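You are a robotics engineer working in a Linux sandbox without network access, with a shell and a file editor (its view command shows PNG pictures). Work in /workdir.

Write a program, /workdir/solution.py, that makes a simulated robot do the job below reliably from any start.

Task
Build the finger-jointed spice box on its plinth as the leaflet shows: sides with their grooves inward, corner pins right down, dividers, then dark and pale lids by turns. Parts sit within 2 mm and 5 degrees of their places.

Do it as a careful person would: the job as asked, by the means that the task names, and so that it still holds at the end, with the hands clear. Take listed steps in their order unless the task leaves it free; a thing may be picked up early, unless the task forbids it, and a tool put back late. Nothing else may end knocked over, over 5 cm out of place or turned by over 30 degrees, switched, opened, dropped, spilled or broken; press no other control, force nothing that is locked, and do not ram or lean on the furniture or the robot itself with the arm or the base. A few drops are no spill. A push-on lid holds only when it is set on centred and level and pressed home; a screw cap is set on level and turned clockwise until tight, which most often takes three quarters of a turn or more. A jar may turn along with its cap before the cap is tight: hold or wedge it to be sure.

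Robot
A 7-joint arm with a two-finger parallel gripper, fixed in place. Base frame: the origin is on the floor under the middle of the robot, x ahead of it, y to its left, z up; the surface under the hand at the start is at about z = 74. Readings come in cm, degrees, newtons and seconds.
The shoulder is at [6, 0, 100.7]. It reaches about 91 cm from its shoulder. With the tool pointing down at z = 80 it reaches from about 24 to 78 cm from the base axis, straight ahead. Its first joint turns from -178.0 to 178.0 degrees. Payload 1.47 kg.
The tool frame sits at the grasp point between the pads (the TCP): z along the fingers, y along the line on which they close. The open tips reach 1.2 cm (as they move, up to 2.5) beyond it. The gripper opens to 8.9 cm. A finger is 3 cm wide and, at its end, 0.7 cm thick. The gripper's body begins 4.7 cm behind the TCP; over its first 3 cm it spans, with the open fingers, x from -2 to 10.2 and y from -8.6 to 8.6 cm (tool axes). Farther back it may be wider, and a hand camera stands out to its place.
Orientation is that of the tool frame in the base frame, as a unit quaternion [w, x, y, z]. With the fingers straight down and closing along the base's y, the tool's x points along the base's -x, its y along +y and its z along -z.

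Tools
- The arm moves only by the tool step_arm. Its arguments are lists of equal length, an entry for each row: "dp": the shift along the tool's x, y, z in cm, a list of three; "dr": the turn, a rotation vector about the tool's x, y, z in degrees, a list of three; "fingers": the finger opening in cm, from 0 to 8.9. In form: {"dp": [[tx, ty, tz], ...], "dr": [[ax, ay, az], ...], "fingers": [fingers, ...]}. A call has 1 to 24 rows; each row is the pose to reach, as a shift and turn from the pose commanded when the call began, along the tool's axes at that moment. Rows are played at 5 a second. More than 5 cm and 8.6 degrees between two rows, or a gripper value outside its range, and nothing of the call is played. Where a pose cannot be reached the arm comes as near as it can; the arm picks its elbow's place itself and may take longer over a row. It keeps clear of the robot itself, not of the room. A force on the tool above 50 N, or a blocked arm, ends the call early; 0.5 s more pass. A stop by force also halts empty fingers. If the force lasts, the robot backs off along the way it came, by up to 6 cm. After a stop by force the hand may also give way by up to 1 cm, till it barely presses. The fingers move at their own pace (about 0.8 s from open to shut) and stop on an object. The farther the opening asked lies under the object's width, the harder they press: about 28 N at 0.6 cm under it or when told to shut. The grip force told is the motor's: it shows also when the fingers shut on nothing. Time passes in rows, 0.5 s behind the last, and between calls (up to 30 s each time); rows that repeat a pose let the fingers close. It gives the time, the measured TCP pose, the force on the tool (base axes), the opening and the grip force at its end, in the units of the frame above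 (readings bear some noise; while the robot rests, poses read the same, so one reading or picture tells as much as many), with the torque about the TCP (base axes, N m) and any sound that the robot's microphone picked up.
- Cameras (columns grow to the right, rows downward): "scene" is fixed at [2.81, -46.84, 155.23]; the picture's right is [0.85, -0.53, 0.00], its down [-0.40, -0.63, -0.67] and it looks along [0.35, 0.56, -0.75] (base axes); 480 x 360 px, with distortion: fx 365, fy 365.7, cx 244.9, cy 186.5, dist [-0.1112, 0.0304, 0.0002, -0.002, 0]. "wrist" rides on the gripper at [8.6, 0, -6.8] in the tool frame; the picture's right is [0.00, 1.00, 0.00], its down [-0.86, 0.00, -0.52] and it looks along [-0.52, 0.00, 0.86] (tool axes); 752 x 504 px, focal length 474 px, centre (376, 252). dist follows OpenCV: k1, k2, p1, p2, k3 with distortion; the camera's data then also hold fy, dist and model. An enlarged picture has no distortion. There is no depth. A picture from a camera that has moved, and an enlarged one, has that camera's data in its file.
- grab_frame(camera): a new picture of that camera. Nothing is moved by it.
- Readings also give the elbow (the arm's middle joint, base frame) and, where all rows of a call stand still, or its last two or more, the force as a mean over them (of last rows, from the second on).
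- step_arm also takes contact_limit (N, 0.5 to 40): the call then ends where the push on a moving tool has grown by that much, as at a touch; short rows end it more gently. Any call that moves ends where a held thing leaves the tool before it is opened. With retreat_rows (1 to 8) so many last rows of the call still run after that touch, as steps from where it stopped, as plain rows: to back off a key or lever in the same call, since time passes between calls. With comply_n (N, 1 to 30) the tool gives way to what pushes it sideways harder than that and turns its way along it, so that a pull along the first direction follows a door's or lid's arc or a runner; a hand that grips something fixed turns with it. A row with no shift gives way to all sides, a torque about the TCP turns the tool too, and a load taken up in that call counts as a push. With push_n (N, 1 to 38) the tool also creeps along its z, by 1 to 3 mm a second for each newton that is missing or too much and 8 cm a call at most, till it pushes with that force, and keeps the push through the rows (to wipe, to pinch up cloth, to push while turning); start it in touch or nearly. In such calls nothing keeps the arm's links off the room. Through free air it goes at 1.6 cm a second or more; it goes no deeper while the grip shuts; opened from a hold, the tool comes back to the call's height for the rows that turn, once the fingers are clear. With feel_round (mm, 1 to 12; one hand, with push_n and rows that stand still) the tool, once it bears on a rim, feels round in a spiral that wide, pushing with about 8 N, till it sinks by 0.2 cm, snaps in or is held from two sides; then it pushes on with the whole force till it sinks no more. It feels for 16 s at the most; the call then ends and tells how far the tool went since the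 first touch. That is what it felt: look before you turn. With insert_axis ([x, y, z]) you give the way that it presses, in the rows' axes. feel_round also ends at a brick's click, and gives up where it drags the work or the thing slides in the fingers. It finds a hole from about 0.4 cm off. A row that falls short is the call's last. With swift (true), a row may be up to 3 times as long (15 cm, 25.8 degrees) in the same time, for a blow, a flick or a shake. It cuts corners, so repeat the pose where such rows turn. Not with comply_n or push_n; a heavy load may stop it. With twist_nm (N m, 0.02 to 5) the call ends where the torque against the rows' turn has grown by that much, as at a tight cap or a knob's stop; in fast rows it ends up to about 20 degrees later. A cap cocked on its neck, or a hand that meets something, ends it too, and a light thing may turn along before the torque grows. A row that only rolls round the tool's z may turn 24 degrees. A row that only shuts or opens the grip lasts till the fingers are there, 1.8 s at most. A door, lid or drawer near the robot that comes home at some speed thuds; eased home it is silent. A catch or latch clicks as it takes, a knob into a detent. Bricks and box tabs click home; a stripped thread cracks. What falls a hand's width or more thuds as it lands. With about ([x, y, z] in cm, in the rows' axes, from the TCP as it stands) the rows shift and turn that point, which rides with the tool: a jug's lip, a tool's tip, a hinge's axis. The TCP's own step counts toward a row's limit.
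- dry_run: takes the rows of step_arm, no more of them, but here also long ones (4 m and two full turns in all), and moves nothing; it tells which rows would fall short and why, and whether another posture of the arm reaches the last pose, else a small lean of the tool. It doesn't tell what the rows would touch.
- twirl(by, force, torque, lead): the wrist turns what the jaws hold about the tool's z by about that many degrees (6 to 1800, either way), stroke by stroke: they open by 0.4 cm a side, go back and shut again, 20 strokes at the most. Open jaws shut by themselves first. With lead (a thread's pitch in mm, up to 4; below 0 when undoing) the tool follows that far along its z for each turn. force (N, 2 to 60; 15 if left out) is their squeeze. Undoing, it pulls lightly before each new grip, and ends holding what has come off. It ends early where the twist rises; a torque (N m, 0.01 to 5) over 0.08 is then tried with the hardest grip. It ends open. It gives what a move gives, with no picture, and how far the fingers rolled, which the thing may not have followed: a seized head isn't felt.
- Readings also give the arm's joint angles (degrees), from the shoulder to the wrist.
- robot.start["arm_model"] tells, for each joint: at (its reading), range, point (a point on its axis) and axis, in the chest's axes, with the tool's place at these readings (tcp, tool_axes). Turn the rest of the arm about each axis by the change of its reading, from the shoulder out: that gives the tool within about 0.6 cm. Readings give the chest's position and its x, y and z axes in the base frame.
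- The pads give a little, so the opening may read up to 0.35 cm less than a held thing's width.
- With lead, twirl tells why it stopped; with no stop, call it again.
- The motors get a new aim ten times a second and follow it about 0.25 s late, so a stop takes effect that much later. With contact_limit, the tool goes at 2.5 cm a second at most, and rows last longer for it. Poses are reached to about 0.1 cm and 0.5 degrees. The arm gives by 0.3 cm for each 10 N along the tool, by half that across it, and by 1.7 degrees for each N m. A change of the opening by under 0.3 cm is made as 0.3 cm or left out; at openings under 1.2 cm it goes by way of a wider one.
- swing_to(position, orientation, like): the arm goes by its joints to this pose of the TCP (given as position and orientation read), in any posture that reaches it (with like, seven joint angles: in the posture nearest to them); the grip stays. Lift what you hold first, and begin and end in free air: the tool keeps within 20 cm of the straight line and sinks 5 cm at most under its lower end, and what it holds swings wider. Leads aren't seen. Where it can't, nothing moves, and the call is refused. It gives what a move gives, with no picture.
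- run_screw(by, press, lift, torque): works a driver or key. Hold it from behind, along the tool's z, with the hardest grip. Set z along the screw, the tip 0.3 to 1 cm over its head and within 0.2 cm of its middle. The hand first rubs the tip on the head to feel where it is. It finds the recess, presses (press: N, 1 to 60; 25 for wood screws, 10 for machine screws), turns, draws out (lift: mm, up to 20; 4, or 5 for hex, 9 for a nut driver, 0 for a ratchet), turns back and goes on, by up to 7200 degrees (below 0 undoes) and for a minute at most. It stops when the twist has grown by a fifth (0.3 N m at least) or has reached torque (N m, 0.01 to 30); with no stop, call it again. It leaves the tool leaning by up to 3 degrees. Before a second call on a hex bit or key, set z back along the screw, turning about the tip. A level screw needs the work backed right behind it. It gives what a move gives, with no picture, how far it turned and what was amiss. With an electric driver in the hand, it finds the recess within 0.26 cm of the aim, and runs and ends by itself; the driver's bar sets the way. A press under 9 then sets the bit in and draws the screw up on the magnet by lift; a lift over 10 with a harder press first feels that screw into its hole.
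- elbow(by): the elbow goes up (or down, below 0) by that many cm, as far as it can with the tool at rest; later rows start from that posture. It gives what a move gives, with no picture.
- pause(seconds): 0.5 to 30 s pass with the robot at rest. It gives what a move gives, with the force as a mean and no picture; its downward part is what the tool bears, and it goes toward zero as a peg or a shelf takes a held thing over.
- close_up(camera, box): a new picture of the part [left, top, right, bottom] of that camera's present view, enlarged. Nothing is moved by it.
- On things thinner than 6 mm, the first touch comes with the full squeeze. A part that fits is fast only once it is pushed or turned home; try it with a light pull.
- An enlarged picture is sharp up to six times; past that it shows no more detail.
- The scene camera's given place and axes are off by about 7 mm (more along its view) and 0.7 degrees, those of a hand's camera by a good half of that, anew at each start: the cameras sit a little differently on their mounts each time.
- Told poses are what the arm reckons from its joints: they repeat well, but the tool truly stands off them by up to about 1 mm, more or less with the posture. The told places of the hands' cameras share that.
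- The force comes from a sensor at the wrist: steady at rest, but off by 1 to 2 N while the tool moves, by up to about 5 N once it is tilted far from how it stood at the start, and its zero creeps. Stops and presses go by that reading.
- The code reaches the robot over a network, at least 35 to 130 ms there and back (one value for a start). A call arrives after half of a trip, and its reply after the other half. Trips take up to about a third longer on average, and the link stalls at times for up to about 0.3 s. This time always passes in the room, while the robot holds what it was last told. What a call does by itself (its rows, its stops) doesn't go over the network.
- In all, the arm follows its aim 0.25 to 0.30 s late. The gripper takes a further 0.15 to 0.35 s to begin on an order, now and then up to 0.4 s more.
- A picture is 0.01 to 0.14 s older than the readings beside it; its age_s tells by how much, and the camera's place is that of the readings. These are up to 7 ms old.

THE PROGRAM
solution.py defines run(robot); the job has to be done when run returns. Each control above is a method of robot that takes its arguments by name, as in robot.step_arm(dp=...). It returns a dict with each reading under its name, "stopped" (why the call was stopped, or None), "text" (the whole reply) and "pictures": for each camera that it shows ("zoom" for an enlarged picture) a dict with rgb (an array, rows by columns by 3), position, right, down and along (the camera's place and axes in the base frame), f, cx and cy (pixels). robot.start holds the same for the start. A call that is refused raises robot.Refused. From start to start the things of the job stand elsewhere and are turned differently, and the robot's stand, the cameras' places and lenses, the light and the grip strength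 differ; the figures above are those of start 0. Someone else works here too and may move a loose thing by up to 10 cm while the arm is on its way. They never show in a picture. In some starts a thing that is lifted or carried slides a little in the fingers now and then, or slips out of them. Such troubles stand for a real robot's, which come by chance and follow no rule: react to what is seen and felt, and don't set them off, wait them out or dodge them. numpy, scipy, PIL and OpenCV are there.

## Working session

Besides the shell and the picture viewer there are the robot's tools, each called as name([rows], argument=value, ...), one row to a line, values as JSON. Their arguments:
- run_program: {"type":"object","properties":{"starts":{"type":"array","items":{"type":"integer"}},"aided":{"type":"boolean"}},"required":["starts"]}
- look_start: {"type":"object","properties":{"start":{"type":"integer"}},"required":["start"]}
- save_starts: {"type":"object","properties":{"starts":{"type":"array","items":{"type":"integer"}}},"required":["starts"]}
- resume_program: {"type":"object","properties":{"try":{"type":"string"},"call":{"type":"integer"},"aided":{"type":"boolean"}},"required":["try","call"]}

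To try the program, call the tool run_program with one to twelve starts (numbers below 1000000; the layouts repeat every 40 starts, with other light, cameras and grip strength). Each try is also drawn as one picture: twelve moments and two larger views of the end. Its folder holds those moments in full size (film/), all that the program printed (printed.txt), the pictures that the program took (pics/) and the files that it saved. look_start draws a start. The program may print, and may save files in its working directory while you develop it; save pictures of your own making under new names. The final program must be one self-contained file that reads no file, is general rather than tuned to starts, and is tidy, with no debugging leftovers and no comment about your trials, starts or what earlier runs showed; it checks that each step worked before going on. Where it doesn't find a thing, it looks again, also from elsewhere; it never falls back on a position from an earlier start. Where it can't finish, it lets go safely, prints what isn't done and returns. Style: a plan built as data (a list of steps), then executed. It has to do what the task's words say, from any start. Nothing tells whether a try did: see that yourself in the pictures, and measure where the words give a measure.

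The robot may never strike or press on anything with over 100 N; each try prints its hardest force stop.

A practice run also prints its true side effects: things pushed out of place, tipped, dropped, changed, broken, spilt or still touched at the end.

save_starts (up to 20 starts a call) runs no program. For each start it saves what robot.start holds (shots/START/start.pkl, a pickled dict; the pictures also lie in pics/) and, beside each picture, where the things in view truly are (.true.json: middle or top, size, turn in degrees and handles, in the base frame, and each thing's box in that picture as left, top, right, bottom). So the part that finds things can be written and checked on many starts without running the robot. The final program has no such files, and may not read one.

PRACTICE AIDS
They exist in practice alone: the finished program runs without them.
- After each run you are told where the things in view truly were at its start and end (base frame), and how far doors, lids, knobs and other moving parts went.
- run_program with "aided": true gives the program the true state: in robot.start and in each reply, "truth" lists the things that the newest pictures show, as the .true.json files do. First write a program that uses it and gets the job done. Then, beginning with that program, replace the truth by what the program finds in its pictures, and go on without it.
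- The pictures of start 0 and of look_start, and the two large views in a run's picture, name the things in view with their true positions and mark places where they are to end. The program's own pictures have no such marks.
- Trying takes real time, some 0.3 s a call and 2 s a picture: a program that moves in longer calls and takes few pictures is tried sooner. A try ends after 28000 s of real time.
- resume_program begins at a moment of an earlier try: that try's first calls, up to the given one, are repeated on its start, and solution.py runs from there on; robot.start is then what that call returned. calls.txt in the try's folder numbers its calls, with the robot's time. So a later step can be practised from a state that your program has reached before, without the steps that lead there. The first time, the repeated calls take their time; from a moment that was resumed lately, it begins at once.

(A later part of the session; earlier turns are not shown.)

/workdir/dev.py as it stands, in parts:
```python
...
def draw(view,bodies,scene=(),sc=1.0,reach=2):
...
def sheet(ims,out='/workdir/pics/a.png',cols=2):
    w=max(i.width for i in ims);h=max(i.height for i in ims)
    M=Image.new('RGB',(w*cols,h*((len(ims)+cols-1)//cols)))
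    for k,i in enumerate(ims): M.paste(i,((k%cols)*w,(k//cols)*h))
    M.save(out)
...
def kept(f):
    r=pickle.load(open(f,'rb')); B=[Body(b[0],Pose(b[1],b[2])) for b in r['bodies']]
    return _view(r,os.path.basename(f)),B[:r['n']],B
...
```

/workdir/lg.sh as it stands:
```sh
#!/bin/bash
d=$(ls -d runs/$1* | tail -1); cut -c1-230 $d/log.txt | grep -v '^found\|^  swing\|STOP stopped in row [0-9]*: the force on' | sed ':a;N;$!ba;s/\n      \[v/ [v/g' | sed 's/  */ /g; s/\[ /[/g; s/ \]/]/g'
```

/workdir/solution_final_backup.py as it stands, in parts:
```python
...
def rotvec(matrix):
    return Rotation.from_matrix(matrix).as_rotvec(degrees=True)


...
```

```bash
cd /workdir && ./lg.sh 031_start101 | sed -n '/== long divider/,$p' | grep -v '^ sight\|^ box\|^ hold\|(state' | cut -c1-200; echo; echo ======= 63;  ./lg.sh 031_start63 | sed -n '/== long divider/,$p' | grep -v '^ sight\|^ box\|^ hold\|(state' | cut -c1-200
```

```text
== long divider 639.0
choice 3.5 True [56.24 46.15 74.29] [-0. 0. -94.7] grasp [2.74 0. 4.88] [0. 180. 0.] 0.5 goal [-0. -0. 0.5] [-0. 0. 180.]
 gripped 0.49 26.7 [0. 0.5 0.1] [v070]
INJECT long divider lift 4
 SOUND : thud
TROUBLE injected drop
DROPPED long divider [56.04 43.5 90.66] in box frame [28.31 -9.18 14.52]
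== long divider 660.0
 examine long divider [56.31 46.15 73.84] [v071]
 identify [(0.97, 0.15), (0.97, 0.15), (0.98, 0.15), (0.98, 0.15), (0.98, 0.15)]
 level 0.975 0.972 0.837
 truth [([56.2, 46.2, 76.7], -95.0, 0)]
 inspect [-0.01 -0.04]0.9 [-0.03 0.05]1.0 [0.01 -0.01]1.0 [-0.05 -0.01]1.0 [v072]
choice 3.4 True [56.22 46.12 74.3] [0. -0. -94.8] grasp [2.74 0. 4.88] [0. 180. 0.] 0.5 goal [-0. -0. 0.5] [-0. 0. 180.]
 gripped 0.49 26.3 [0.1 0.2 -0.2] [v075]
 lined up [0.05 0.01 -0.] [-0.01 0.02 -0.]
 lowered (0, 0, 0) 0.079 [-0.4 0.7 0.5] [-0.05, -0.08, 0.0] aim-tool [-0.04 -0.02 -0.02]
 pressed 2.5 True 0.023 0.035 [-0.4 0.9 0.3]
 inspect [0.02 -0.08]0.9 [-0. 0.02]0.9 [0.04 -0.03]0.9 [-0.07 -0.06]0.9 [v077]
== cross divider 1 769.6
choice 0.5 True [34.63 -8.38 74.26] [-0. -0. 90.9] grasp [0. 0. 5.68] [0. 180. 0.] 0.5 goal [-0. -0. 0.5] [-0. 0. 90.]
 gripped 0.49 26.7 [-0.2 0.6 -0.1] [v080]
INJECT cross divider lift 3
TROUBLE injected drop
DROPPED cross divider [34.67 -8.37 91.44] in box frame [-23.6 12.11 15.3]
== cross divider 1 792.3
 examine cross divider [32.68 -8.49 73.84] [v081]
 identify [(0.93, 0.55), (0.94, 0.55), (0.94, 0.55), (0.93, 0.55), (0.36, -2.06)]
 truth [([32.5, -8.5, 75.8], -89.0, 127), ([39.4, -8.3, 77.1], -89.0, 0), ([44.2, -8.2, 77.1], -89.0, 0)]
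 inspect [-0.01 -0.07]0.9 [-0.02 0.02]0.9 [0.02 -0.04]0.9 [-0.08 -0.06]0.9 [v082]
choice 0.5 True [39.41 -8.31 74.25] [0. -0. 91.] grasp [0. 0. 5.68] [0. 180. 0.] 0.5 goal [-0. -0. 0.5] [-0. 0. 90.]
 gripped 0.49 27.3 [-0.3 0.3 0.2] [v085]
 lined up [0.02 0.02 0.] [-0.07 0.01 0.]
 lowered (0, 0, 0) 1.889 [-0.4 0.4 -0.3] [-0.05, -0.06, 0.01] aim-tool [-0. 0.03 -0.04]
 pressed 2.5 True 0.036 0.045 [-0.6 0.4 0.5]
 inspect [-0.04 -0.07]0.9 [-0.01 0.03]0.9 [0.02 -0.03]0.9 [-0.08 -0.05]0.9 [v087]
== cross divider 2 916.7
 examine cross divider [32.68 -8.54 73.84] [v088]
 identify [(0.94, 0.56), (0.95, 0.56), (0.95, 0.56), (0.95, 0.56), (0.95, 0.56)]
 truth [([32.4, -8.5, 75.8], -89.0, 126), ([46.8, 15.2, 79.5], 0.0, 0), ([44.2, -8.2, 77.1], -89.0, 0)]
 inspect [-0.05 -0.09]0.9 [-0.02 0.01]0.9 [0.02 -0.03]0.9 [-0.09 -0.06]0.9 [v089]
choice 0.5 True [44.28 -8.22 74.26] [0. 0. 91.] grasp [0. 0. 5.68] [0. 180. 0.] 0.5 goal [5.5 -0. 0.5] [-0. 0. 90.]
 gripped 0.49 26.4 [-0.3 0.3 0.2] [v092]
 lined up [0.02 0.02 0.] [-0.09 0.05 0.]
 lowered (0, 0, 0) 1.896 [-0.6 0.3 -0.2] [-0.04, -0.08, 0.01] aim-tool [0.01 0.05 -0.05]
 pressed 2.5 True -0.022 0.005 [-0.8 0.6 0.7]
 inspect [-0.06 -0.08]0.8 [-0.05 0.02]0.9 [0.03 -0.02]0.9 [-0.06 -0.06]0.9 [v094]
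== cross divider 3 1037.7
 examine cross divider [32.58 -8.53 73.84] [v095]
 identify [(0.96, 0.57), (0.96, 0.57), (0.96, 0.57), (0.96, 0.57), (0.96, 0.57)]
 truth [([32.3, -8.5, 75.7], -89.0, 126), ([46.8, 15.2, 79.5], 0.0, 0), ([46.8, 20.7, 79.5], 0.0, 0)]
 inspect [-0.06 -0.07]0.8 [-0.05 0.03]0.9 [0.03 -0.03]0.9 [-0.06 -0.04]0.9 [v096]
choice 100.1 True [34.56 -8.53 77.26] [-93.7 -95.6 49.3] grasp [0. 0. 5.68] [0. 180. 0.] 0.5 goal [-5.5 0. 0.5] [-0. 0. 90.]
 shove 103.084 [36.71 -8.49 79.7] [180. 1.9 0.] [-1. -0.02 -0.]
TROUBLE the cross divider cannot be taken as it lies
== cross divider 3 1112.5
 examine cross divider [32.56 -8.53 73.84] [v097]
 identify [(0.95, 0.57), (0.95, 0.57), (0.95, 0.57), (0.95, 0.57), (0.95, 0.57)]
 truth [([32.3, -8.5, 75.7], -89.0, 126), ([46.8, 15.2, 79.5], 0.0, 0), ([46.8, 20.7, 79.5], 0.0, 0)]
 inspect [-0.06 -0.07]0.8 [-0.05 0.03]1.0 [0.04 -0.03]0.9 [-0.07 -0.03]0.9 [v098]
choice 100.1 True [34.56 -8.53 77.24] [-93.7 -95.6 49.3] grasp [0. 0. 5.68] [0. 180. 0.] 0.5 goal [-5.5 0. 0.5] [-0. 0. 90.]
 shove 103.084 [36.71 -8.48 79.68] [180. 1.9 0.] [-1. -0.02 -0.]
TROUBLE the cross divider cannot be taken as it lies
== cross divider 3 1185.8
 examine cross divider [32.56 -8.53 73.84] [v099]
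 identify [(0.94, 0.57), (0.94, 0.57), (0.94, 0.57), (0.93, 0.57), (0.93, 0.57)]
 truth [([32.3, -8.5, 75.7], -89.0, 126), ([46.8, 15.2, 79.5], 0.0, 0), ([46.8, 20.7, 79.5], 0.0, 0)]
 inspect [-0.07 -0.07]0.8 [-0.06 0.03]0.9 [0.02 -0.03]0.9 [-0.08 -0.03]0.9 [v100]
choice 100.1 True [34.58 -8.53 77.25] [-93.7 -95.5 49.3] grasp [0. 0. 5.68] [0. 180. 0.] 0.5 goal [-5.5 0. 0.5] [-0. 0. 90.]
 shove 103.084 [36.73 -8.48 79.69] [180. 1.9 -0.] [-1. -0.02 -0.]
TROUBLE the cross divider cannot be taken as it lies
== cross divider 3 1260.5

======= 63
== long divider 990.9
choice 1.7 True [52.91 39.07 74.32] [0. 0. -84.4] grasp [0. 0. 4.88] [0. 180. 0.] 0.5 goal [-0. 0. 0.5] [-0. -0. 180.]
 gripped 0.47 26.5 [0.4 -0.2 0.5] [v085]
INJECT long divider lift 3
 SOUND : thud
TROUBLE injected drop
DROPPED long divider [52.9 39.07 90.7] in box frame [33.7 -11.25 14.49]
== long divider 1013.1
 examine long divider [56.77 39.36 73.91] [v086]
 identify [(0.91, 0.68), (0.91, 0.68), (0.91, 0.68), (0.91, 0.68), (0.19, -0.29)]
 truth [([56.9, 39.2, 75.2], -85.0, 115)]
 inspect [0.09 0.02]0.9 [0.09 0.07]1.0 [0.1 0.05]1.0 [0.02 0.01]1.0 [v087]
choice 101.4 True [54.71 39.13 76.11] [-90.7 82.3 -52.2] grasp [0. 0. 4.88] [0. 180. 0.] 0.5 goal [-0. 0. 0.5] [-0. -0. 180.]
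 shove 103.152 [61.05 39.76 76.56] [179.8 8.9 -0.] [-1. -0.1 0.]
TROUBLE the long divider cannot be taken as it lies
== long divider 1091.6
 examine long divider [56.7 39.33 73.91] [v088]
 identify [(0.9, 0.69), (0.9, 0.69), (0.9, 0.69), (0.9, 0.69), (0.9, 0.69)]
 truth [([56.9, 39.2, 75.2], -85.0, 115)]
 inspect [0.06 0.03]0.9 [0.06 0.07]1.0 [0.07 0.06]1.0 [-0. 0.02]1.0 [v089]
choice 101.4 True [54.72 39.13 76.09] [-90.7 82.3 -52.1] grasp [0. 0. 4.88] [0. 180. 0.] 0.5 goal [-0. 0. 0.5] [-0. -0. 180.]
 shove 103.152 [61.06 39.75 76.53] [179.8 8.9 -0.] [-1. -0.1 0.]
TROUBLE the long divider cannot be taken as it lies
== long divider 1175.8
 examine long divider [56.69 39.34 73.91] [v090]
 identify [(0.89, 0.69), (0.88, 0.69), (0.89, 0.69), (0.89, 0.69), (0.89, 0.69)]
 truth [([56.9, 39.2, 75.2], -85.0, 115)]
 inspect [0.07 -0.]0.9 [0.05 0.06]1.0 [0.08 0.04]1.0 [-0.01 -0.]1.0 [v091]
choice 101.4 True [54.72 39.13 76.15] [-90.9 82.5 -52.1] grasp [0. 0. 4.88] [0. 180. 0.] 0.5 goal [-0. 0. 0.5] [-0. -0. 180.]
 shove 103.152 [61.05 39.76 76.58] [-179.8 -8.8 -0.] [-1. -0.1 0.]
TROUBLE the long divider cannot be taken as it lies
== long divider 1258.7
```

```bash
cd /workdir && ./lg.sh 031_start104 | grep -v '^ box\|(state' | cut -c1-200
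```

```text
calibrated [25.65 47.45 76.26] [0. -0. 135.] [-0.2 0.43 -0.18] [0.3 -0.5 0.3] 0.918 [v001] [v002] [v003] [v004]
== far long side 70.8
choice 2.7 True [3.64 70.99 74.3] [0. 0. 132.6] grasp [-0.21 0. 6.45] [179.3 -0. 15.7] 1.4 goal [0. -5.9 0.] [0. 0. 0.]
 sight 1.0 [0.01 -0.01 0.05] [0.03 -0.12 0.07] [v005]
 sight 0.99 [0.02 -0.01 0.04] [0.04 -0.21 -0.06] [v006]
 gripped 1.41 27.2 [0.5 0.3 -0.1] [v007]
INJECT long side lift 2
TROUBLE injected drop
DROPPED long side [3.8 70.87 91.99] in box frame [32.01 -1.11 15.73]
== far long side 91.0
 examine long side [4.34 71.94 73.96] [v008]
 identify [(0.26, 0.23), (0.23, 0.25), (0.31, 0.23), (0.69, 0.39), (0.48, 0.13)]
 truth [([4.3, 71.7, 78.1], 133.0, 19), ([8.0, 75.0, 77.4], 133.0, 0)]
choice 17.5 True [3.45 70.94 75.24] [10.1 22. 131.4] grasp [-3.24 0. 6.62] [173.9 -0. 46.6] 1.4 goal [0. -5.9 0.] [0. 0. 0.]
 sight 0.93 [0.07 -0.01 0.11] [0.29 -0.05 -0.23] [v009]
 sight 0.93 [-0.01 0.01 -0.01] [-0.01 -0.05 0.04] [v010]
 gripped 1.41 28.3 [0.5 0. 0.] [v011]
 lined up [0. 0. 0.] [0. 0. 0.]
 hold 0.67 0.72 [-0.03 0.07 0.04] [0. -0. -0.09]
 hold 0.66 0.7 [0. 0. 0.01] [0. 0.01 -0.05]
 hold 0.72 0.76 [0. 0. 0.01] [0. -0.04 -0.03]
 ledge True 0.024 [0.1 -0.2 0.6] aim-tool [-0.05 -0.03 -0.04]
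 slid False [0.2 0.1 -0.2] [0.01 0.02 0.11]
 inspect [0.12 -0.1]1.0 [v015]
== near long side 192.7
choice 5.5 True [7.83 74.85 74.3] [0. 0. 132.7] grasp [-3.05 0. 6.58] [177.3 -0. 31.3] 1.4 goal [0. 5.9 0.] [0. -0. 180.]
 sight 0.99 [0.02 -0.02 0.05] [-0. -0.06 -0.05] [v016]
 sight 0.94 [0. -0.01 0.01] [0.01 -0.12 -0.04] [v017]
 gripped 1.41 27.9 [0. 0.1 0.2] [v018]
 lined up [0. 0. 0.] [0. 0. 0.]
 hold 0.69 0.65 [-0.07 0.08 -0.] [0. 0.02 0.05]
 hold 0.67 0.7 [-0. 0. -0.] [0. 0.01 0.01]
 hold 0.91 0.73 [0.01 -0. 0.05] [0. -0.01 0.01]
 ledge True -0.104 [-0.4 -0.4 -0.2] aim-tool [0.04 0.08 -0.02]
 slid True [-0.1 0.1 0.3] [-0.6 -0.5 0.01]
TROUBLE the side does not slide in
== near long side 236.9
 put down 0 0.021 [-0.4 0.5 0.1] 1.41
 examine long side [7.68 75.04 73.96] [v022]
 identify [(0.17, -1.93), (0.19, 0.09), (0.84, 0.17), (0.19, 0.11), (0.84, 0.17)]
 level 0.838 0.843 2.016
 truth [([30.0, 51.7, 79.3], 135.0, 0), ([7.9, 75.0, 77.4], 133.0, 0)]
 inspect [0.13 -0.15]1.0 [v023]
choice 7.5 True [7.82 74.91 74.3] [-0. 0. 132.6] grasp [2.02 0. 6.62] [173.9 -0. 46.6] 1.4 goal [0. 5.9 0.] [0. -0. 180.]
 sight 0.99 [0.01 0.02 0.06] [0.1 -0.02 0.11] [v024]
 sight 0.96 [-0.02 0.01 0.07] [0.13 -0.01 0.01] [v025]
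 gripped 1.41 27.4 [-0.1 0.4 0.1] [v026]
 lined up [0. 0. 0.] [0. 0. 0.]
 hold 0.76 0.74 [-0.05 0.09 -0.02] [-0. 0.01 -0.07]
 hold 0.75 0.51 [0. 0.01 -0.01] [0. -0.02 -0.06]
 hold 0.8 0.64 [-0.01 -0.01 0.] [-0. 0.08 0.04]
 ledge True -0.166 [-0.8 -0.3 0.3] aim-tool [-0.01 0.04 -0.04]
 slid True [-1.7 -1. 1.2] [-1.1 -1.13 -0.04]
TROUBLE the side does not slide in
== near long side 352.2
 put down 0 0.033 [-0.4 0.3 0.3] 1.41
 examine long side [7.74 75.02 73.96] [v030]
 identify [(0.2, -1.93), (0.88, 0.18), (0.9, 0.17), (0.87, 0.17), (0.86, 0.17)]
 level 0.9 0.866 1.118
 truth [([30.0, 51.8, 79.3], 135.0, 0), ([8.0, 75.0, 77.4], 133.0, 0)]
 inspect [0.13 -0.13]1.0 [v031]
choice 10.2 True [7.78 74.84 74.27] [0.7 1.2 132.5] grasp [-3.37 0. 6.57] [169.1 -0. 61.6] 1.4 goal [0. 5.9 0.] [0. -0. 180.]
 sight 0.99 [0.08 0.07 0.14] [0.53 -0.07 0.02] [v032]
 sight 0.87 [-0.01 0.03 -0.04] [0.55 -0.05 -0.14] [v033]
 gripped 1.41 27.4 [1.7 1.1 1.] [v034]
 lined up [0. 0. 0.] [0. 0. 0.]
 hold 0.75 0.74 [-0.09 0.05 -0.06] [-0. 0.13 -0.07]
 hold 0.73 0.75 [-0. 0. -0.01] [0. -0. -0.09]
 hold 0.9 0.67 [-0.02 -0. 0.03] [0. -0.11 -0.03]
 ledge True -0.215 [-0.1 -0.5 0.] aim-tool [-0.02 0.02 -0.02]
 slid True [-0.2 0.1 0.7] [-1.04 -1.02 -0.07]
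TROUBLE the side does not slide in
 STOP stopped in row 6: the held thing left th [0. 0. 0.] 0.0
== near long side 469.1
 put down 0 -0.819 [0. 0.1 0.4] 0.0
 examine long side [7.81 74.9 74.55] [v038]
 identify [(0.03, -0.03), (0.13, -2.18), (0.53, -2.18), (0.14, -0.11), (0.26, -2.34)]
 examine long side [-17.65 87.15 73.96] [v039]
 identify [(0.02, -1.37), (0.02, -1.37), (0.02, -1.37), (0.02, -1.36), (0.33, -2.24)]
 examine long side [44.66 98.08 73.96] [v040]
 identify [(0.96, -2.14), (0.29, -2.23), (0.07, -2.14), (0.11, -2.31), (0.45, -0.31)]
 examine long side [7.81 74.9 74.55] [v041]
 identify [(0.28, -2.19), (0.0, -2.18), (0.09, -0.04), (0.08, -2.12), (0.29, -2.35)]
 examine long side [-19.22 60.19 73.96] [v042]
 identify [(0.1, -1.46), (0.2, -1.44), (0.15, -1.41), (0.18, 0.64), (0.37, -2.23)]
 examine long side [-9.15 48.94 73.96] [v043]
 identify [(0.13, -2.13), (0.26, -2.21), (0.1, -0.21), (0.11, -2.2), (0.49, -2.21)]
 examine long side [7.81 74.9 74.55] [v044]
 identify [(0.05, -0.01), (0.0, -2.18), (0.07, -0.08), (0.06, -2.17), (0.3, -2.36)]
 examine long side [-21.42 80.05 73.96] [v045]
 identify [(0.1, -1.39), (0.02, -1.39), (0.1, -1.4), (0.02, -1.4), (0.29, -2.28)]
 examine long side [12.89 42.02 73.96] [v046]
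 identify [(0.94, 0.56), (0.94, 0.56), (0.94, 0.56), (0.94, 0.56), (0.5, -2.19)]
 level 0.939 0.939 0.6
 truth [([30.0, 51.8, 79.3], 135.0, 0), ([16.7, 38.6, 74.7], -45.0, 90)]
 inspect [0.13 -0.13]1.0 [v047]
choice 100.3 True [14.35 36.43 74.63] [41.4 101.2 101.2] grasp [0. 0. 6.22] [0. 180. 0.] 1.4 goal [0. 5.9 0.] [0. -0. 180.]
 shove 103.167 [12.94 35. 77.08] [-166. -69.6 0.] [0.7 0.71 -0.]
TROUBLE the long side cannot be taken as it lies
== near long side 792.6
 examine long side [16.49 38.58 73.96] [v048]
 identify [(0.95, 0.69), (0.95, 0.69), (0.95, 0.69), (0.95, 0.69), (0.95, 0.69)]
 level 0.955 0.951 0.623
 truth [([30.0, 51.8, 79.3], 135.0, 0), ([16.7, 38.6, 74.7], -45.0, 90)]
 inspect [0.11 -0.14]1.0 [v049]
choice 100.3 True [14.35 36.45 74.64] [41.4 101.2 101.2] grasp [0. 0. 6.22] [0. 180. 0.] 1.4 goal [0. 5.9 0.] [0. -0. 180.]
 shove 103.167 [12.95 35.03 77.08] [-166. -69.6 -0.] [0.7 0.71 -0.]
TROUBLE the long side cannot be taken as it lies
== near long side 853.7
 examine long side [16.5 38.56 73.96] [v050]
 identify [(0.96, 0.69), (0.95, 0.69), (0.95, 0.69), (0.95, 0.69), (0.95, 0.69)]
 level 0.954 0.951 0.523
 truth [([30.0, 51.8, 79.3], 135.0, 0), ([16.7, 38.6, 74.7], -45.0, 90)]
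 inspect [0.12 -0.14]1.0 [v051]
choice 100.3 True [14.35 36.45 74.66] [41.4 101.2 101.2] grasp [0. 0. 6.22] [0. 180. 0.] 1.4 goal [0. 5.9 0.] [0. -0. 180.]
 shove 103.167 [12.95 35.02 77.1] [166. 69.6 0.] [0.7 0.71 -0.]
TROUBLE the long side cannot be taken as it lies
== near long side 913.7
```

```bash
cd /workdir && ./lg.sh 031_start64 | sed -n '/== left short/,$p' | grep -v '^ box\|(state' | cut -c1-200
```

```text
== left short side 169.8
choice 4.8 True [-0.48 67.23 74.32] [-0. -0. 132.7] grasp [-0.85 0. 6.22] [0. 180. 0.] 1.4 goal [11.45 0. -0.] [-0. -0. 90.]
 sight 0.97 [0.01 -0.04 -0.01] [0.04 -0.02 -0.01] [v019]
 sight 0.98 [-0.03 0.01 0.04] [0.1 -0. -0.] [v020]
 gripped 1.41 27.9 [0.1 -0.1 -0.3] [v021]
INJECT short side carry 7
 SOUND : thud
TROUBLE injected drop
DROPPED short side [18.32 56.16 91.61] in box frame [11.45 -0.83 15.42]
== left short side 193.0
 examine short side [14.07 57.05 73.89] [v022]
 identify [(0.92, 0.52), (0.94, 0.52), (0.94, 0.52), (0.94, 0.52), (0.35, -0.05)]
 truth [([-4.6, 63.4, 77.4], 133.0, 0), ([14.4, 56.8, 76.3], -155.0, 72)]
 inspect [0.02 -0.08]1.0 [0.04 0.11]0.9 [v023]
choice 59.0 False [13.29 59.51 75.33] [-12.7 93. -124.7] grasp [-2.9 -1.84 3.] [-89.4 11.8 -11.8] 6.0 goal [5.93 73.19 76.47] [-43.4 -99.3 99.2]
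 sight 0.97 [0.01 0.06 -0.04] [-0.03 0. 0.06] [v024]
 sight 0.89 [0. -0.02 0.01] [-0.17 -0. 0.13] [v025]
 gripped 6.02 27.6 [-0.4 0. 0.2] [v026]
 put down 0 -0.042 [-0.1 0.1 0.3] 6.02
== left short side 279.3
 examine short side [3.72 71.21 73.89] [v027]
 identify [(0.97, 0.55), (0.97, 0.55), (0.97, 0.55), (0.97, 0.55), (0.97, 0.56)]
 level 0.972 0.949 0.483
 truth [([-4.6, 63.4, 77.4], 133.0, 0), ([3.7, 71.2, 76.5], 133.0, 90)]
 inspect [0.02 -0.1]1.0 [0.08 0.1]0.9 [v028]
choice 41.2 False [5.88 73.24 76.45] [-43.4 -99.4 99.4] grasp [-1.38 -1.95 3.] [-84.9 35.2 -35.2] 6.0 goal [-8.5 75.98 80.96] [36.9 84.5 -37.1]
 sight 0.96 [-0. -0.04 -0.05] [0.01 -0.07 0.02] [v029]
 sight 0.96 [-0.01 0.03 0.01] [0.04 -0.04 0.01] [v030]
 gripped 6.02 27.5 [0. -0.2 -0.7] [v031]
 put down 0 -0.006 [0.6 0.5 0.1] 6.02
== left short side 374.6
 UNWIND [110.4, 69.2, 50.7, 43.8, 72.4, -83.9, -83.2]
 examine short side [-6.54 73.83 73.89] [v032]
 identify [(0.04, 0.52), (0.03, 0.51), (0.05, 0.54), (0.03, 0.54), (0.84, 0.14)]
 level 0.842 0.845 0.149
 truth [([-4.6, 63.4, 77.4], 133.0, 0), ([-6.5, 73.8, 81.0], -137.0, 90)]
 inspect [0.03 -0.09]1.0 [0.07 0.11]0.9 [v033]
choice 6.1 True [-4.66 63.37 74.32] [-0. -0. 132.5] grasp [-0. -0. 6.22] [180. -0. 0.] 1.4 goal [11.45 0. -0.] [-0. -0. 90.]
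 sight 1.0 [0.03 -0.04 0.05] [0.05 -0.03 0.09] [v034]
 sight 0.99 [-0.02 0.01 -0.01] [0.07 -0.07 0.01] [v035]
 gripped 1.41 28.1 [0.1 -0.1 -0.2] [v036]
 lined up [0.13 -0.07 0.] [-0.12 -0.03 0.]
 hold 0.9 0.93 [-0.02 -0. -0.03] [-0. 0.19 -0.]
 hold 0.98 0.92 [-0.01 -0. -0.03] [-0. 0.02 -0.01]
 hold 0.98 0.94 [0.01 -0. 0.05] [0. -0.03 0.02]
 ledge True -0.051 [0.2 0. -0.2] aim-tool [-0. 0.01 -0.01]
 slid False [-1.3 0.5 2.5] [-0.01 -0. 0.05]
 inspect [-0. -0.1]1.0 [0.04 0.11]0.9 [0.12 -0.02]1.0 [v040]
== right short side 499.0
 UNWIND [110.0, 68.8, 50.5, 44.9, 72.7, -83.7, -82.9]
 examine short side [-6.53 73.84 73.89] [v041]
 identify [(0.04, 0.55), (0.08, 0.32), (0.08, 0.55), (0.04, 0.5), (0.83, 0.14)]
 level 0.832 0.837 0.159
 truth [([17.7, 55.6, 79.3], -135.0, 0), ([-6.5, 73.8, 81.0], -137.0, 90)]
 inspect [0.02 -0.12]1.0 [0.07 0.08]0.9 [0.13 -0.02]1.0 [v042]
choice 33.0 False [-4.44 71.64 80.88] [-99.5 43.3 99.5] grasp [0.28 1.73 3.] [80.9 46.7 46.7] 6.0 goal [-0.64 59.06 80.95] [37. 84.5 -37.1]
 STOP stopped in row 24: the arm was blocked ( [-0.1 -0.3 -0.6] 8.83
TROUBLE stopped in row 24: the arm was blocked (arm near the robot's body); the commanded pose is now the measured one
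== right short side 582.2
choice 33.6 False [-4.44 71.64 80.88] [-99.5 43.3 99.5] grasp [0.28 1.73 3.] [-52.4 90.7 -90.7] 6.0 goal [-0.64 59.06 80.95] [37. 84.5 -37.1]
 sight 0.84 [-0.08 0.06 0.02] [-0.01 -0.03 0.28] [v043]
 sight 0.82 [0.03 -0. 0.01] [0.03 -0.05 0.08] [v044]
 gripped 6.02 28.0 [0.2 -0.3 -0.4] [v045]
 put down 0 -0.006 [-0.7 -0.6 0.] 6.02
== right short side 633.1
 examine short side [1.49 56.77 73.89] [v046]
 identify [(0.91, 0.17), (0.91, 0.17), (0.91, 0.17), (0.91, 0.17), (0.91, 0.17)]
 level 0.913 0.915 0.165
 truth [([17.7, 55.6, 79.3], -135.0, 0), ([1.5, 56.8, 81.0], 42.0, 90)]
 inspect [0. -0.11]1.0 [0.05 0.09]0.9 [0.12 -0.03]1.0 [v047]
choice 37.0 False [3.49 54.63 80.92] [-98.8 44. 98.8] grasp [0.28 -1.73 3.] [-80.9 46.7 -46.7] 6.0 goal [-2.46 69.44 80.96] [36.9 84.5 -37.1]
 sight 0.94 [-0. -0.05 0.01] [-0.13 0.02 -0.08] [v048]
 sight 0.94 [0. 0. -0.] [-0.15 0.07 -0.01] [v049]
 gripped 6.02 27.4 [-0.1 -0.5 -0.2] [v050]
 put down 0 0.012 [0.6 -0.2 0.] 6.02
== right short side 729.2
 examine short side [-0.51 67.32 73.89] [v051]
 identify [(0.67, -1.9), (0.95, 0.12), (0.68, -1.9), (0.95, 0.12), (0.95, 0.12)]
 level 0.949 0.943 0.232
 truth [([17.7, 55.6, 79.3], -135.0, 0), ([-0.4, 67.3, 81.0], -138.0, 90)]
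 inspect [0.02 -0.12]1.0 [0.06 0.08]0.9 [0.14 -0.03]1.0 [v052]
choice 37.6 False [1.51 65.09 80.97] [-98.7 44.2 98.7] grasp [0.28 1.73 3.] [-52.4 90.7 -90.7] 6.0 goal [-0.64 59.06 80.95] [37. 84.5 -37.1]
 sight 0.87 [-0.06 -0.01 -0.03] [-0.55 -0.04 0.17] [v053]
 sight 0.9 [0.06 -0.01 0.01] [0.04 -0.07 0.1] [v054]
 gripped 6.02 27.2 [0.4 0. -0.4] [v055]
 put down 0 0.056 [-0.6 -0.8 -0.1] 6.02
== right short side 826.0
 examine short side [1.35 56.91 73.89] [v056]
 identify [(0.92, 0.17), (0.92, 0.17), (0.58, -1.89), (0.92, 0.17), (0.92, 0.17)]
 level 0.918 0.916 0.169
 truth [([17.7, 55.6, 79.3], -135.0, 0), ([1.4, 56.9, 81.0], 42.0, 90)]
 inspect [0.01 -0.12]1.0 [0.05 0.08]0.9 [0.12 -0.03]1.0 [v057]
choice 38.1 False [3.36 54.75 80.93] [-98.9 44. 98.9] grasp [-3.27 -1.73 3.] [-80.9 46.7 -46.7] 6.0 goal [-2.46 69.44 80.96] [36.9 84.5 -37.1]
 sight 0.95 [-0.02 -0.05 -0.03] [-0.2 0.05 -0.09] [v058]
 sight 0.75 [0.01 -0.01 0.] [-0.05 -0.04 -0.2] [v059]
 gripped 6.02 27.4 [-0.7 -0.2 -0.2] [v060]
 put down 0 0.028 [0.3 0.4 -0.2] 6.02
== right short side 924.9
 examine short side [-0.48 67.3 73.89] [v061]
 identify [(0.94, 0.12), (0.94, 0.12), (0.69, -1.91), (0.94, 0.11), (0.94, 0.11)]
 level 0.945 0.952 0.223
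 truth [([17.7, 55.6, 79.3], -135.0, 0), ([-0.4, 67.3, 81.0], -137.0, 90)]
 inspect [0. -0.08]1.0 [0.05 0.11]0.9 [0.11 -0.01]1.0 [v062]
choice 38.4 False [1.56 65.09 80.96] [-99.1 43.7 99.1] grasp [-3.27 1.73 3.] [-52.4 90.7 -90.7] 6.0 goal [-0.64 59.06 80.95] [37. 84.5 -37.1]
 sight 0.87 [-0.06 0.02 -0.04] [-0.28 0.02 0.24] [v063]
 sight 0.9 [0.06 -0.01 -0.02] [0.02 0.03 0.14] [v064]
 gripped 6.02 27.6 [0.1 0.1 -0.3] [v065]
 put down 0 0.053 [-0.5 -0.3 0.] 6.02
== right short side 1025.8
 examine short side [1.32 56.87 73.89] [v066]
 identify [(0.92, 0.16), (0.92, 0.16), (0.57, -1.9), (0.92, 0.16), (0.92, 0.16)]
 level 0.921 0.918 0.098
 truth [([17.7, 55.6, 79.3], -135.0, 0), ([1.4, 56.9, 81.0], 43.0, 90)]
 inspect [0.01 -0.09]1.0 [0.05 0.11]0.9 [0.13 -0.]1.0 [v067]
choice 41.2 False [3.34 54.7 80.94] [-99.3 43.5 99.3] grasp [0.28 -1.73 3.] [-80.9 46.7 -46.7] 6.0 goal [-0.64 59.06 80.95] [37. 84.5 -37.1]
 sight 0.95 [0.02 -0.04 -0.03] [-0.07 -0.02 -0.08] [v068]
 sight 0.9 [0. -0.01 -0.] [-0.08 0.04 -0.2] [v069]
 gripped 6.02 27.7 [-0.3 -0.3 -0.4] [v070]
 put down 0 0.039 [0.2 0.1 0.] 6.02
== right short side 1118.3
 examine short side [1.3 56.88 73.89] [v071]
 identify [(0.91, 0.17), (0.91, 0.17), (0.91, 0.17), (0.91, 0.17), (0.91, 0.17)]
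 level 0.912 0.909 0.026
 truth [([17.7, 55.6, 79.3], -135.0, 0), ([1.3, 56.8, 81.0], -137.0, 90)]
 inspect [0.01 -0.09]1.0 [0.05 0.12]0.9 [0.13 -0.]1.0 [v072]
choice 41.5 False [3.31 54.67 80.91] [-99.2 43.6 99.2] grasp [0.28 -1.73 3.] [52.4 90.7 90.7] 6.0 goal [-0.64 59.06 80.95] [37. 84.5 -37.1]
 sight 0.99 [0.01 -0.03 0.01] [-0.08 -0.06 -0.16] [v073]
 sight 0.96 [0.02 0. 0.01] [0.05 -0.13 -0.02] [v074]
 gripped 6.02 27.6 [-0.9 -0.6 -0.4] [v075]
 put down 0 -0.037 [0.7 0.7 0.3] 6.02
== right short side 1227.2
 examine short side [1.23 56.79 73.89] [v076]
 identify [(0.91, 0.17), (0.91, 0.17), (0.91, 0.17), (0.91, 0.17), (0.91, 0.17)]
 level 0.911 0.914 0.12
 truth [([17.7, 55.6, 79.3], -135.0, 0), ([1.3, 56.9, 81.0], 43.0, 90)]
 inspect [0.03 -0.09]1.0 [0.06 0.12]0.9 [0.16 -0.01]1.0 [v077]
choice 42.1 False [3.26 54.68 80.94] [-99.1 43.7 99.1] grasp [-3.27 -1.73 3.] [-80.9 46.7 -46.7] 6.0 goal [-0.64 59.06 80.95] [37. 84.5 -37.1]
 sight 0.95 [-0.02 -0.06 -0.03] [-0.03 0.06 -0.06] [v078]
 sight 0.77 [0.01 -0.02 -0.] [0.01 -0.04 -0.4] [v079]
 gripped 6.02 27.9 [-0.6 -0.1 -0.2] [v080]
 put down 0 0.061 [-0.1 0. -0.1] 6.02
== right short side 1328.6
 examine short side [1.38 56.89 73.89] [v081]
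 identify [(0.9, 0.16), (0.9, 0.16), (0.9, 0.16), (0.9, 0.16), (0.9, 0.16)]
 level 0.903 0.9 0.166
 truth [([17.7, 55.6, 79.3], -135.0, 0), ([1.4, 56.9, 81.0], -137.0, 90)]
 inspect [0.03 -0.1]1.0 [0.08 0.1]0.9 [0.14 -0.02]1.0 [v082]
choice 42.4 False [3.39 54.71 80.96] [-99. 43.8 99.] grasp [-3.27 -1.73 3.] [52.4 90.7 90.7] 6.0 goal [-0.64 59.06 80.95] [37. 84.5 -37.1]
 sight 1.0 [0.01 -0.03 0.] [-0.17 -0.03 -0.24] [v083]
 sight 0.99 [0.06 0.01 0.01] [-0.01 -0.12 -0.06] [v084]
 gripped 6.02 27.6 [-0.7 -0.6 0.] [v085]
 put down 0 0.01 [-0.2 -0.1 0.] 6.02
== right short side 1433.7
 examine short side [1.26 56.8 73.89] [v086]
 identify [(0.91, 0.17), (0.91, 0.17), (0.91, 0.17), (0.91, 0.17), (0.91, 0.17)]
 level 0.914 0.913 0.166
 truth [([17.7, 55.6, 79.3], -135.0, 0), ([1.3, 56.8, 81.0], 43.0, 90)]
 inspect [0.01 -0.1]1.0 [0.06 0.11]0.9 [0.14 -0.01]1.0 [v087]
choice 46.0 False [3.32 54.68 80.92] [-99.2 43.6 99.2] grasp [0.28 -1.73 3.] [-80.9 46.7 -46.7] 6.0 goal [-6.66 65.62 80.97] [37. 84.5 -37.1]
 sight 0.95 [-0.01 -0.02 -0.03] [-0.18 0.06 -0.05] [v088]
 sight 0.88 [0.01 -0.03 0.01] [-0.16 -0.04 -0.25] [v089]
 gripped 6.02 27.1 [-0.8 -0.2 -0.7] [v090]
 put down 0 -0.028 [0.2 0.4 -0.2] 6.02
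== right short side 1528.6
 examine short side [-4.74 63.4 73.89] [v091]
 identify [(0.92, 0.16), (0.92, 0.16), (0.92, 0.16), (0.92, 0.16), (0.92, 0.16)]
 level 0.921 0.916 0.159
 truth [([17.7, 55.6, 79.3], -135.0, 0), ([-4.7, 63.4, 81.0], -137.0, 90)]
 inspect [0.02 -0.09]1.0 [0.06 0.1]0.9 [0.13 -0.01]1.0 [v092]
choice 45.5 False [-2.64 61.23 80.95] [-99.3 43.5 99.3] grasp [0.28 1.73 3.] [-52.4 90.7 -90.7] 6.0 goal [-0.64 59.06 80.95] [37. 84.5 -37.1]
 sight 0.9 [-0.04 0.08 -0.] [0.27 -0.06 0.17] [v093]
 sight 0.9 [0.06 -0.02 0.02] [-0. -0.12 0.24] [v094]
 gripped 6.02 28.1 [-0.1 0.1 -0.5] [v095]
 put down 0 0.059 [-0.8 0.2 -0.4] 6.02
== right short side 1634.6
```

```bash
cd /workdir && awk '$2>215 && $2<240' runs/031_start104/calls.txt | cut -c1-260; ./lg.sh 031_start64 | sed -n '/== near long/,/== left/p' | cut -c1-200; grep -n 'swing' runs/031_start104/log.txt | sed -n 8,24p; export OMP_NUM_THREADS=1; python3 - <<'E'
from dev import *
ims=[]
for n in ('v019','v021','v027','v029','v035','v037'):
    v,B,S=kept(f'runs/031_start104/{n}_hold.pk'); ims.append(draw(v,B,S))
    for t in v.truth:
        if 'long finger' in t['name']: print(n,t['centre'],t.get('yaw'),t.get('tilt'),'model',B[0].middle,rotvec(B[0].pose.R))
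sheet(ims)
E
```

```text
116 216.5 s step_arm
117 217.9 s step_arm
118 218.0 s grab_frame
119 219.9 s step_arm
120 222.9 s step_arm
121 223.0 s grab_frame
122 227.7 s step_arm
123 228.9 s step_arm
124 231.3 s step_arm
125 232.9 s step_arm
126 235.1 s pause
127 236.9 s step_arm
== near long side 118.4
 (state 1)
choice 5.5 True [7.95 74.99 74.32] [-0. 0. 132.6] grasp [-3.05 0. 6.58] [177.3 -0. 31.3] 1.4 goal [0. 5.9 0.] [-0. 0. 180.]
 sight 1.0 [0.03 -0.04 0.01] [-0. -0.08 0.01] [v012]
 sight 0.97 [0.01 0.01 0.03] [0.1 -0.12 -0.02] [v013]
 gripped 1.41 28.1 [-0.2 -0.4 0.6] [v014]
 lined up [0. 0. 0.] [0. 0. 0.]
 hold 0.56 0.62 [-0.03 0.03 -0.04] [-0. 0.03 0.05]
 box [-0.03 0.] 0.017 [v015]
 hold 0.56 0.61 [-0.01 -0. -0.02] [0. 0.05 0.01]
 box [-0.03 -0.] -0.05 [v016]
 hold 0.93 0.84 [0.01 -0. 0.03] [0. -0.07 0.02]
 box [-0.07 -0.] -0.003 [v017]
 ledge True -0.046 [-0.3 -0.3 1.8] aim-tool [0. -0.03 -0.08]
 slid False [-0.4 -0.3 -0.1] [-0.03 -0. 0.04]
 inspect [0.03 -0.1]1.0 [0.07 0.11]0.9 [v018]
== left short side 169.8
32:  swing [84.4, 39.7, 3.9, 76.7, 5.8, 56.8, -48.4] None [ 0.02 -0.   -0.04]
44:  swing [91.7, 15.5, 0.0, 84.8, 0.0, 48.6, -0.4] None [ 0.13  0.   -0.03]
45:  swing [84.8, 43.2, 17.9, 56.9, -12.3, 81.7, -139.8] None [ 0.01 -0.03  0.01]
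46:  swing [7.8, 52.3, 75.7, 130.0, -5.5, -5.6, -57.4] None [0.01 0.   0.02]
52:  swing [72.9, 41.8, 2.4, 75.1, 37.5, 66.6, -69.3] None [0.01 0.02 0.02]
72:  swing [79.2, -18.7, -4.9, 145.1, -33.2, 30.1, 54.6] None [ 0.04 -0.01  0.  ]
78:  swing [77.5, 39.9, 3.2, 78.3, 17.9, 51.0, -63.0] None [-0.09  0.    0.01]
104:  swing [88.4, 24.5, 0.3, 72.0, -0.4, 52.4, 0.3] None [ 0.03 -0.    0.  ]
105:  swing [33.2, 43.5, 44.3, 92.4, 43.6, 44.2, -105.8] None [ 0.08 -0.01 -0.01]
111:  swing [78.9, -18.5, -4.5, 145.0, -33.4, 30.1, 55.1] None [ 0.05  0.01 -0.05]
115:  swing [78.0, 43.0, 4.8, 76.6, 28.9, 44.8, -69.6] None [ 0.02 -0.03 -0.03]
141:  swing [85.8, 24.7, 3.6, 71.7, -1.6, 52.7, 0.6] None [ 0.01 -0.    0.  ]
142:  swing [33.5, 43.5, 43.9, 92.0, 43.4, 44.7, -105.5] None [0.07 0.03 0.  ]
148:  swing [78.9, -18.7, -4.4, 145.1, -33.2, 30.1, 54.8] None [-0.03 -0.02  0.02]
152:  swing [56.5, 37.4, 24.9, 92.6, 34.2, 35.8, -83.3] None [-0.07 -0.02  0.08]
178:  swing [87.7, 24.6, 1.3, 71.7, -0.8, 52.6, 0.4] None [0.02 0.02 0.09]
179:  swing [34.1, 43.8, 42.9, 92.3, 44.8, 44.5, -107.2] None [ 0.02  0.03 -0.02]
v019 [30.0, 51.7, 79.3] 135.0 0 model [20.281 42.086 88.472] [  0.108   0.305 -45.053]
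v019 [20.4, 42.0, 88.5] -45.0 0 model [20.281 42.086 88.472] [  0.108   0.305 -45.053]
v021 [30.0, 51.7, 79.3] 135.0 0 model [20.267 42.015 80.812] [  0.17    0.321 -45.045]
v021 [20.4, 41.9, 80.8] -45.0 0 model [20.267 42.015 80.812] [  0.17    0.321 -45.045]
v027 [30.0, 51.7, 79.3] 135.0 0 model [20.303 42.155 88.468] [ -0.26    0.226 -44.975]
v027 [20.4, 42.0, 88.5] -45.0 0 model [20.303 42.155 88.468] [ -0.26    0.226 -44.975]
v029 [30.0, 51.7, 79.3] 135.0 0 model [20.155 42.001 80.734] [ -0.251   0.287 -45.   ]
v029 [20.3, 41.9, 80.8] -45.0 0 model [20.155 42.001 80.734] [ -0.251   0.287 -45.   ]
v035 [30.0, 51.8, 79.3] 135.0 0 model [20.231 42.135 88.399] [ -0.124   0.254 -45.107]
v035 [20.4, 42.1, 88.6] -45.0 0 model [20.231 42.135 88.399] [ -0.124   0.254 -45.107]
v037 [30.0, 51.8, 79.3] 135.0 0 model [20.205 42.085 80.704] [ -0.173   0.149 -45.225]
v037 [20.3, 42.0, 80.9] -45.0 0 model [20.205 42.085 80.704] [ -0.173   0.149 -45.225]
```

View /workdir/pics/a.png

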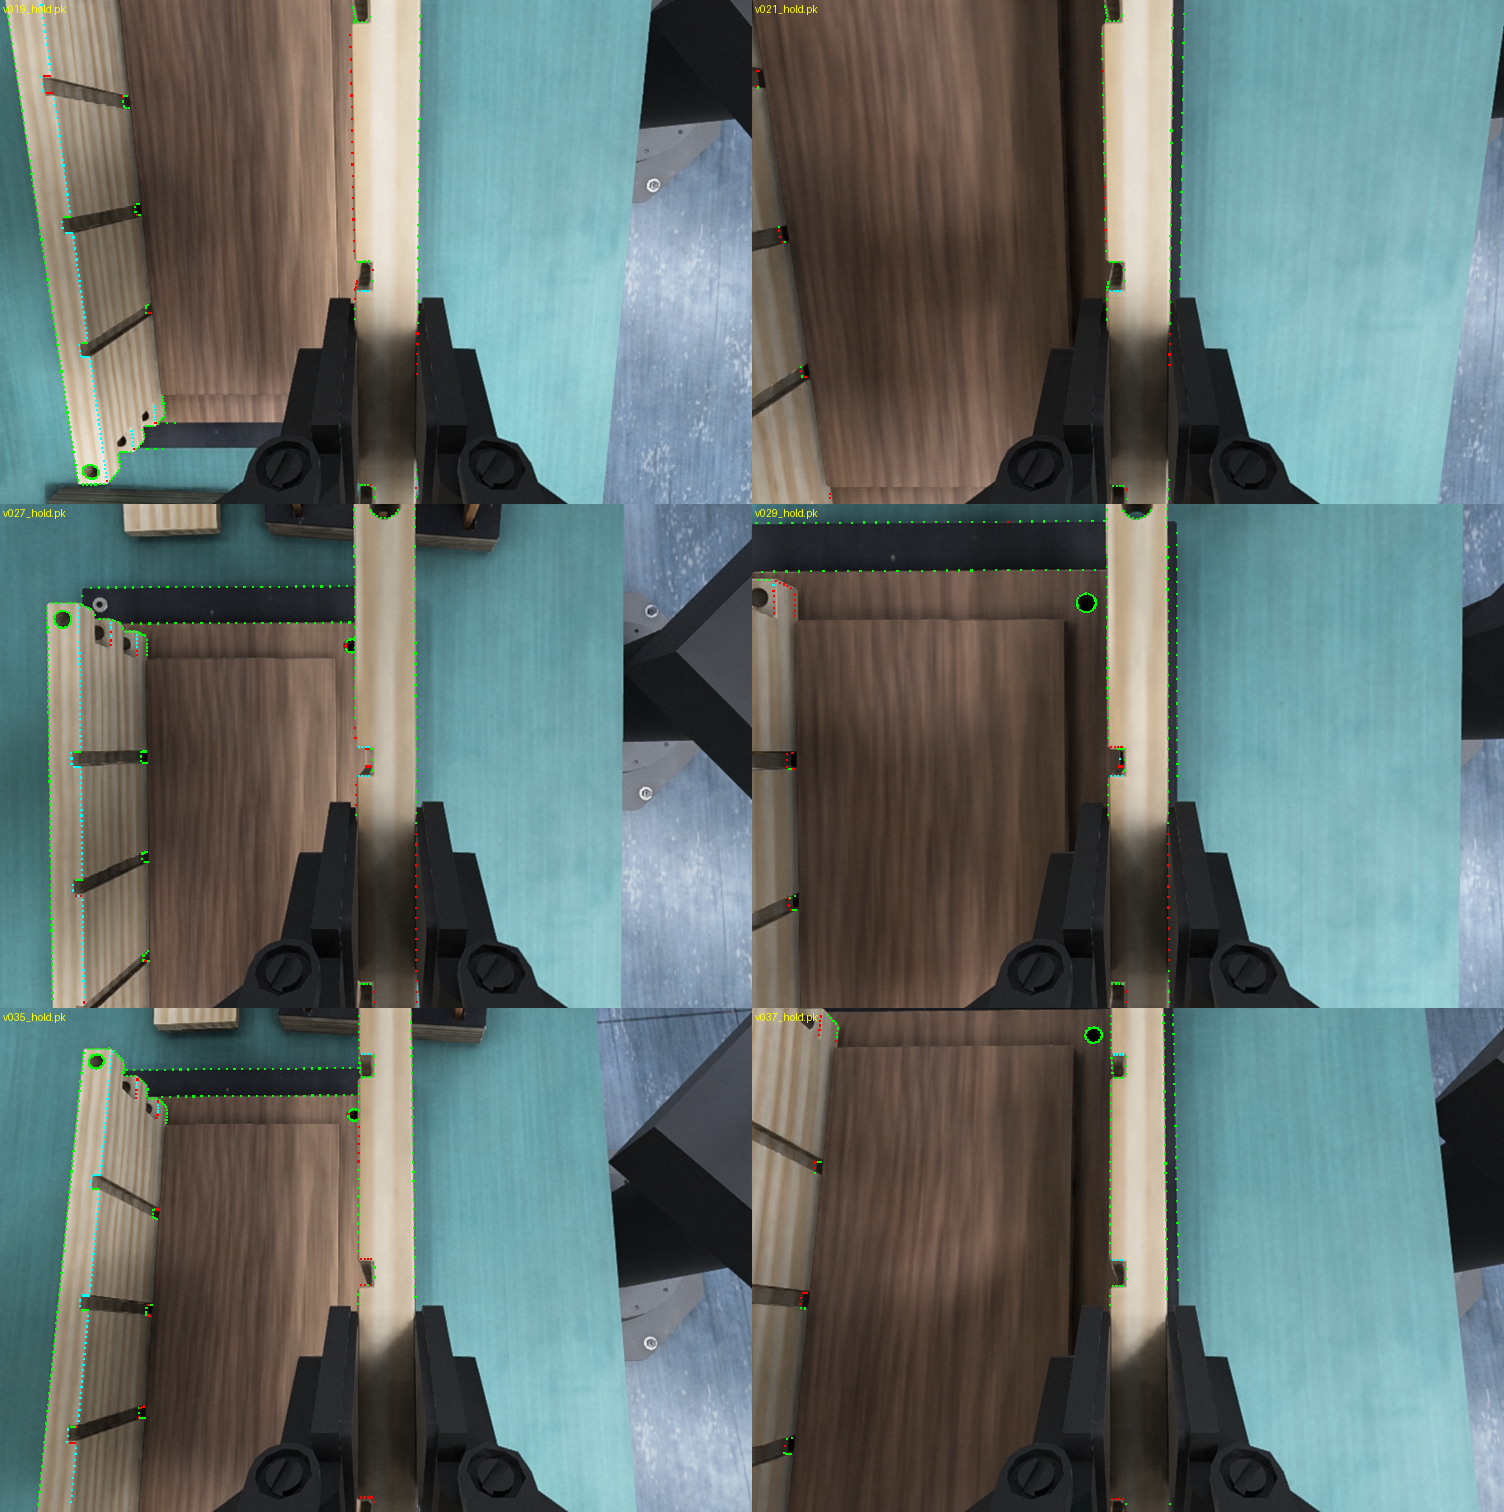

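```bash
cd /workdir && grep -n 'STOP\|ledge\|slid ' runs/031_start104/log.txt | cut -c1-170; echo; for f in runs/0{19,23,24,25,30,31}*/log.txt; do grep -h -A2 '  ledge' $f | grep -v '^--' | grep -v 'inspect' | sed 's/  */ /g' | tr '\n' ' ' | sed 's/ ledge/\n/g' | sed "s#^#${f:5:12} #" | grep 'STOP\|slid True'; done | cut -c1-220; echo;  cat runs/0{19,23,24,25,30,31}*/log.txt | grep '  ledge' | wc -l; cat runs/0{19,23,24,25,30,31}*/log.txt | grep '  ledge' | awk '{print $3}' | sort -n | awk '{a[NR]=$1} END {print a[1],a[3],a[int(NR*.1)],a[int(NR*.25)],a[int(NR*.5)],a[int(NR*.75)],a[int(NR*.9)],a[NR]}'
```

```text
69:  STOP stopped in row 18: the force on the tool [ 0.1 -0.2  0.6] 1.41
70:  ledge True 0.024 [ 0.1 -0.2  0.6] aim-tool [-0.05 -0.03 -0.04]
71:  slid False [ 0.2  0.1 -0.2] [0.01 0.02 0.11]
95:  STOP stopped in row 18: the force on the tool [-0.4 -0.4 -0.2] 1.41
96:  ledge True -0.104 [-0.4 -0.4 -0.2] aim-tool [ 0.04  0.08 -0.02]
97:  STOP stopped in row 9: the force on the tool  [-0.1  0.1  0.3] 1.41
98:  slid True [-0.1  0.1  0.3] [-0.6  -0.5   0.01]
102:  STOP stopped in row 12: the force on the tool [-0.4  0.5  0.1] 1.41
132:  STOP stopped in row 19: the force on the tool [-0.8 -0.3  0.3] 1.41
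133:  ledge True -0.166 [-0.8 -0.3  0.3] aim-tool [-0.01  0.04 -0.04]
134:  STOP stopped in row 5: the force on the tool  [-1.7 -1.   1.2] 1.41
135:  slid True [-1.7 -1.   1.2] [-1.1  -1.13 -0.04]
139:  STOP stopped in row 12: the force on the tool [-0.4  0.3  0.3] 1.41
169:  STOP stopped in row 20: the force on the tool [-0.1 -0.5  0. ] 1.41
170:  ledge True -0.215 [-0.1 -0.5  0. ] aim-tool [-0.02  0.02 -0.02]
171:  STOP stopped in row 6: the force on the tool  [-0.2  0.1  0.7] 1.41
172:  slid True [-0.2  0.1  0.7] [-1.04 -1.02 -0.07]
174:  STOP stopped in row 6: the held thing left th [0. 0. 0.] 0.0

030_start110  True -0.004 [0.2 0.5 0.5] aim-tool [-0.01 -0.02 -0.01]  STOP stopped in row 14: the force on the tool [0.3 0.8 1.4] 1.4  slid True [0.3 0.8 1.4] [-0.03 -0.14 0.09] 
031_start104  True -0.104 [-0.4 -0.4 -0.2] aim-tool [ 0.04 0.08 -0.02]  STOP stopped in row 9: the force on the tool [-0.1 0.1 0.3] 1.41  slid True [-0.1 0.1 0.3] [-0.6 -0.5 0.01] 
031_start104  True -0.166 [-0.8 -0.3 0.3] aim-tool [-0.01 0.04 -0.04]  STOP stopped in row 5: the force on the tool [-1.7 -1. 1.2] 1.41  slid True [-1.7 -1. 1.2] [-1.1 -1.13 -0.04] 
031_start104  True -0.215 [-0.1 -0.5 0. ] aim-tool [-0.02 0.02 -0.02]  STOP stopped in row 6: the force on the tool [-0.2 0.1 0.7] 1.41  slid True [-0.2 0.1 0.7] [-1.04 -1.02 -0.07] 

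98
-0.215 -0.166 -0.051 -0.007 0.024 0.049 0.07 0.1
```

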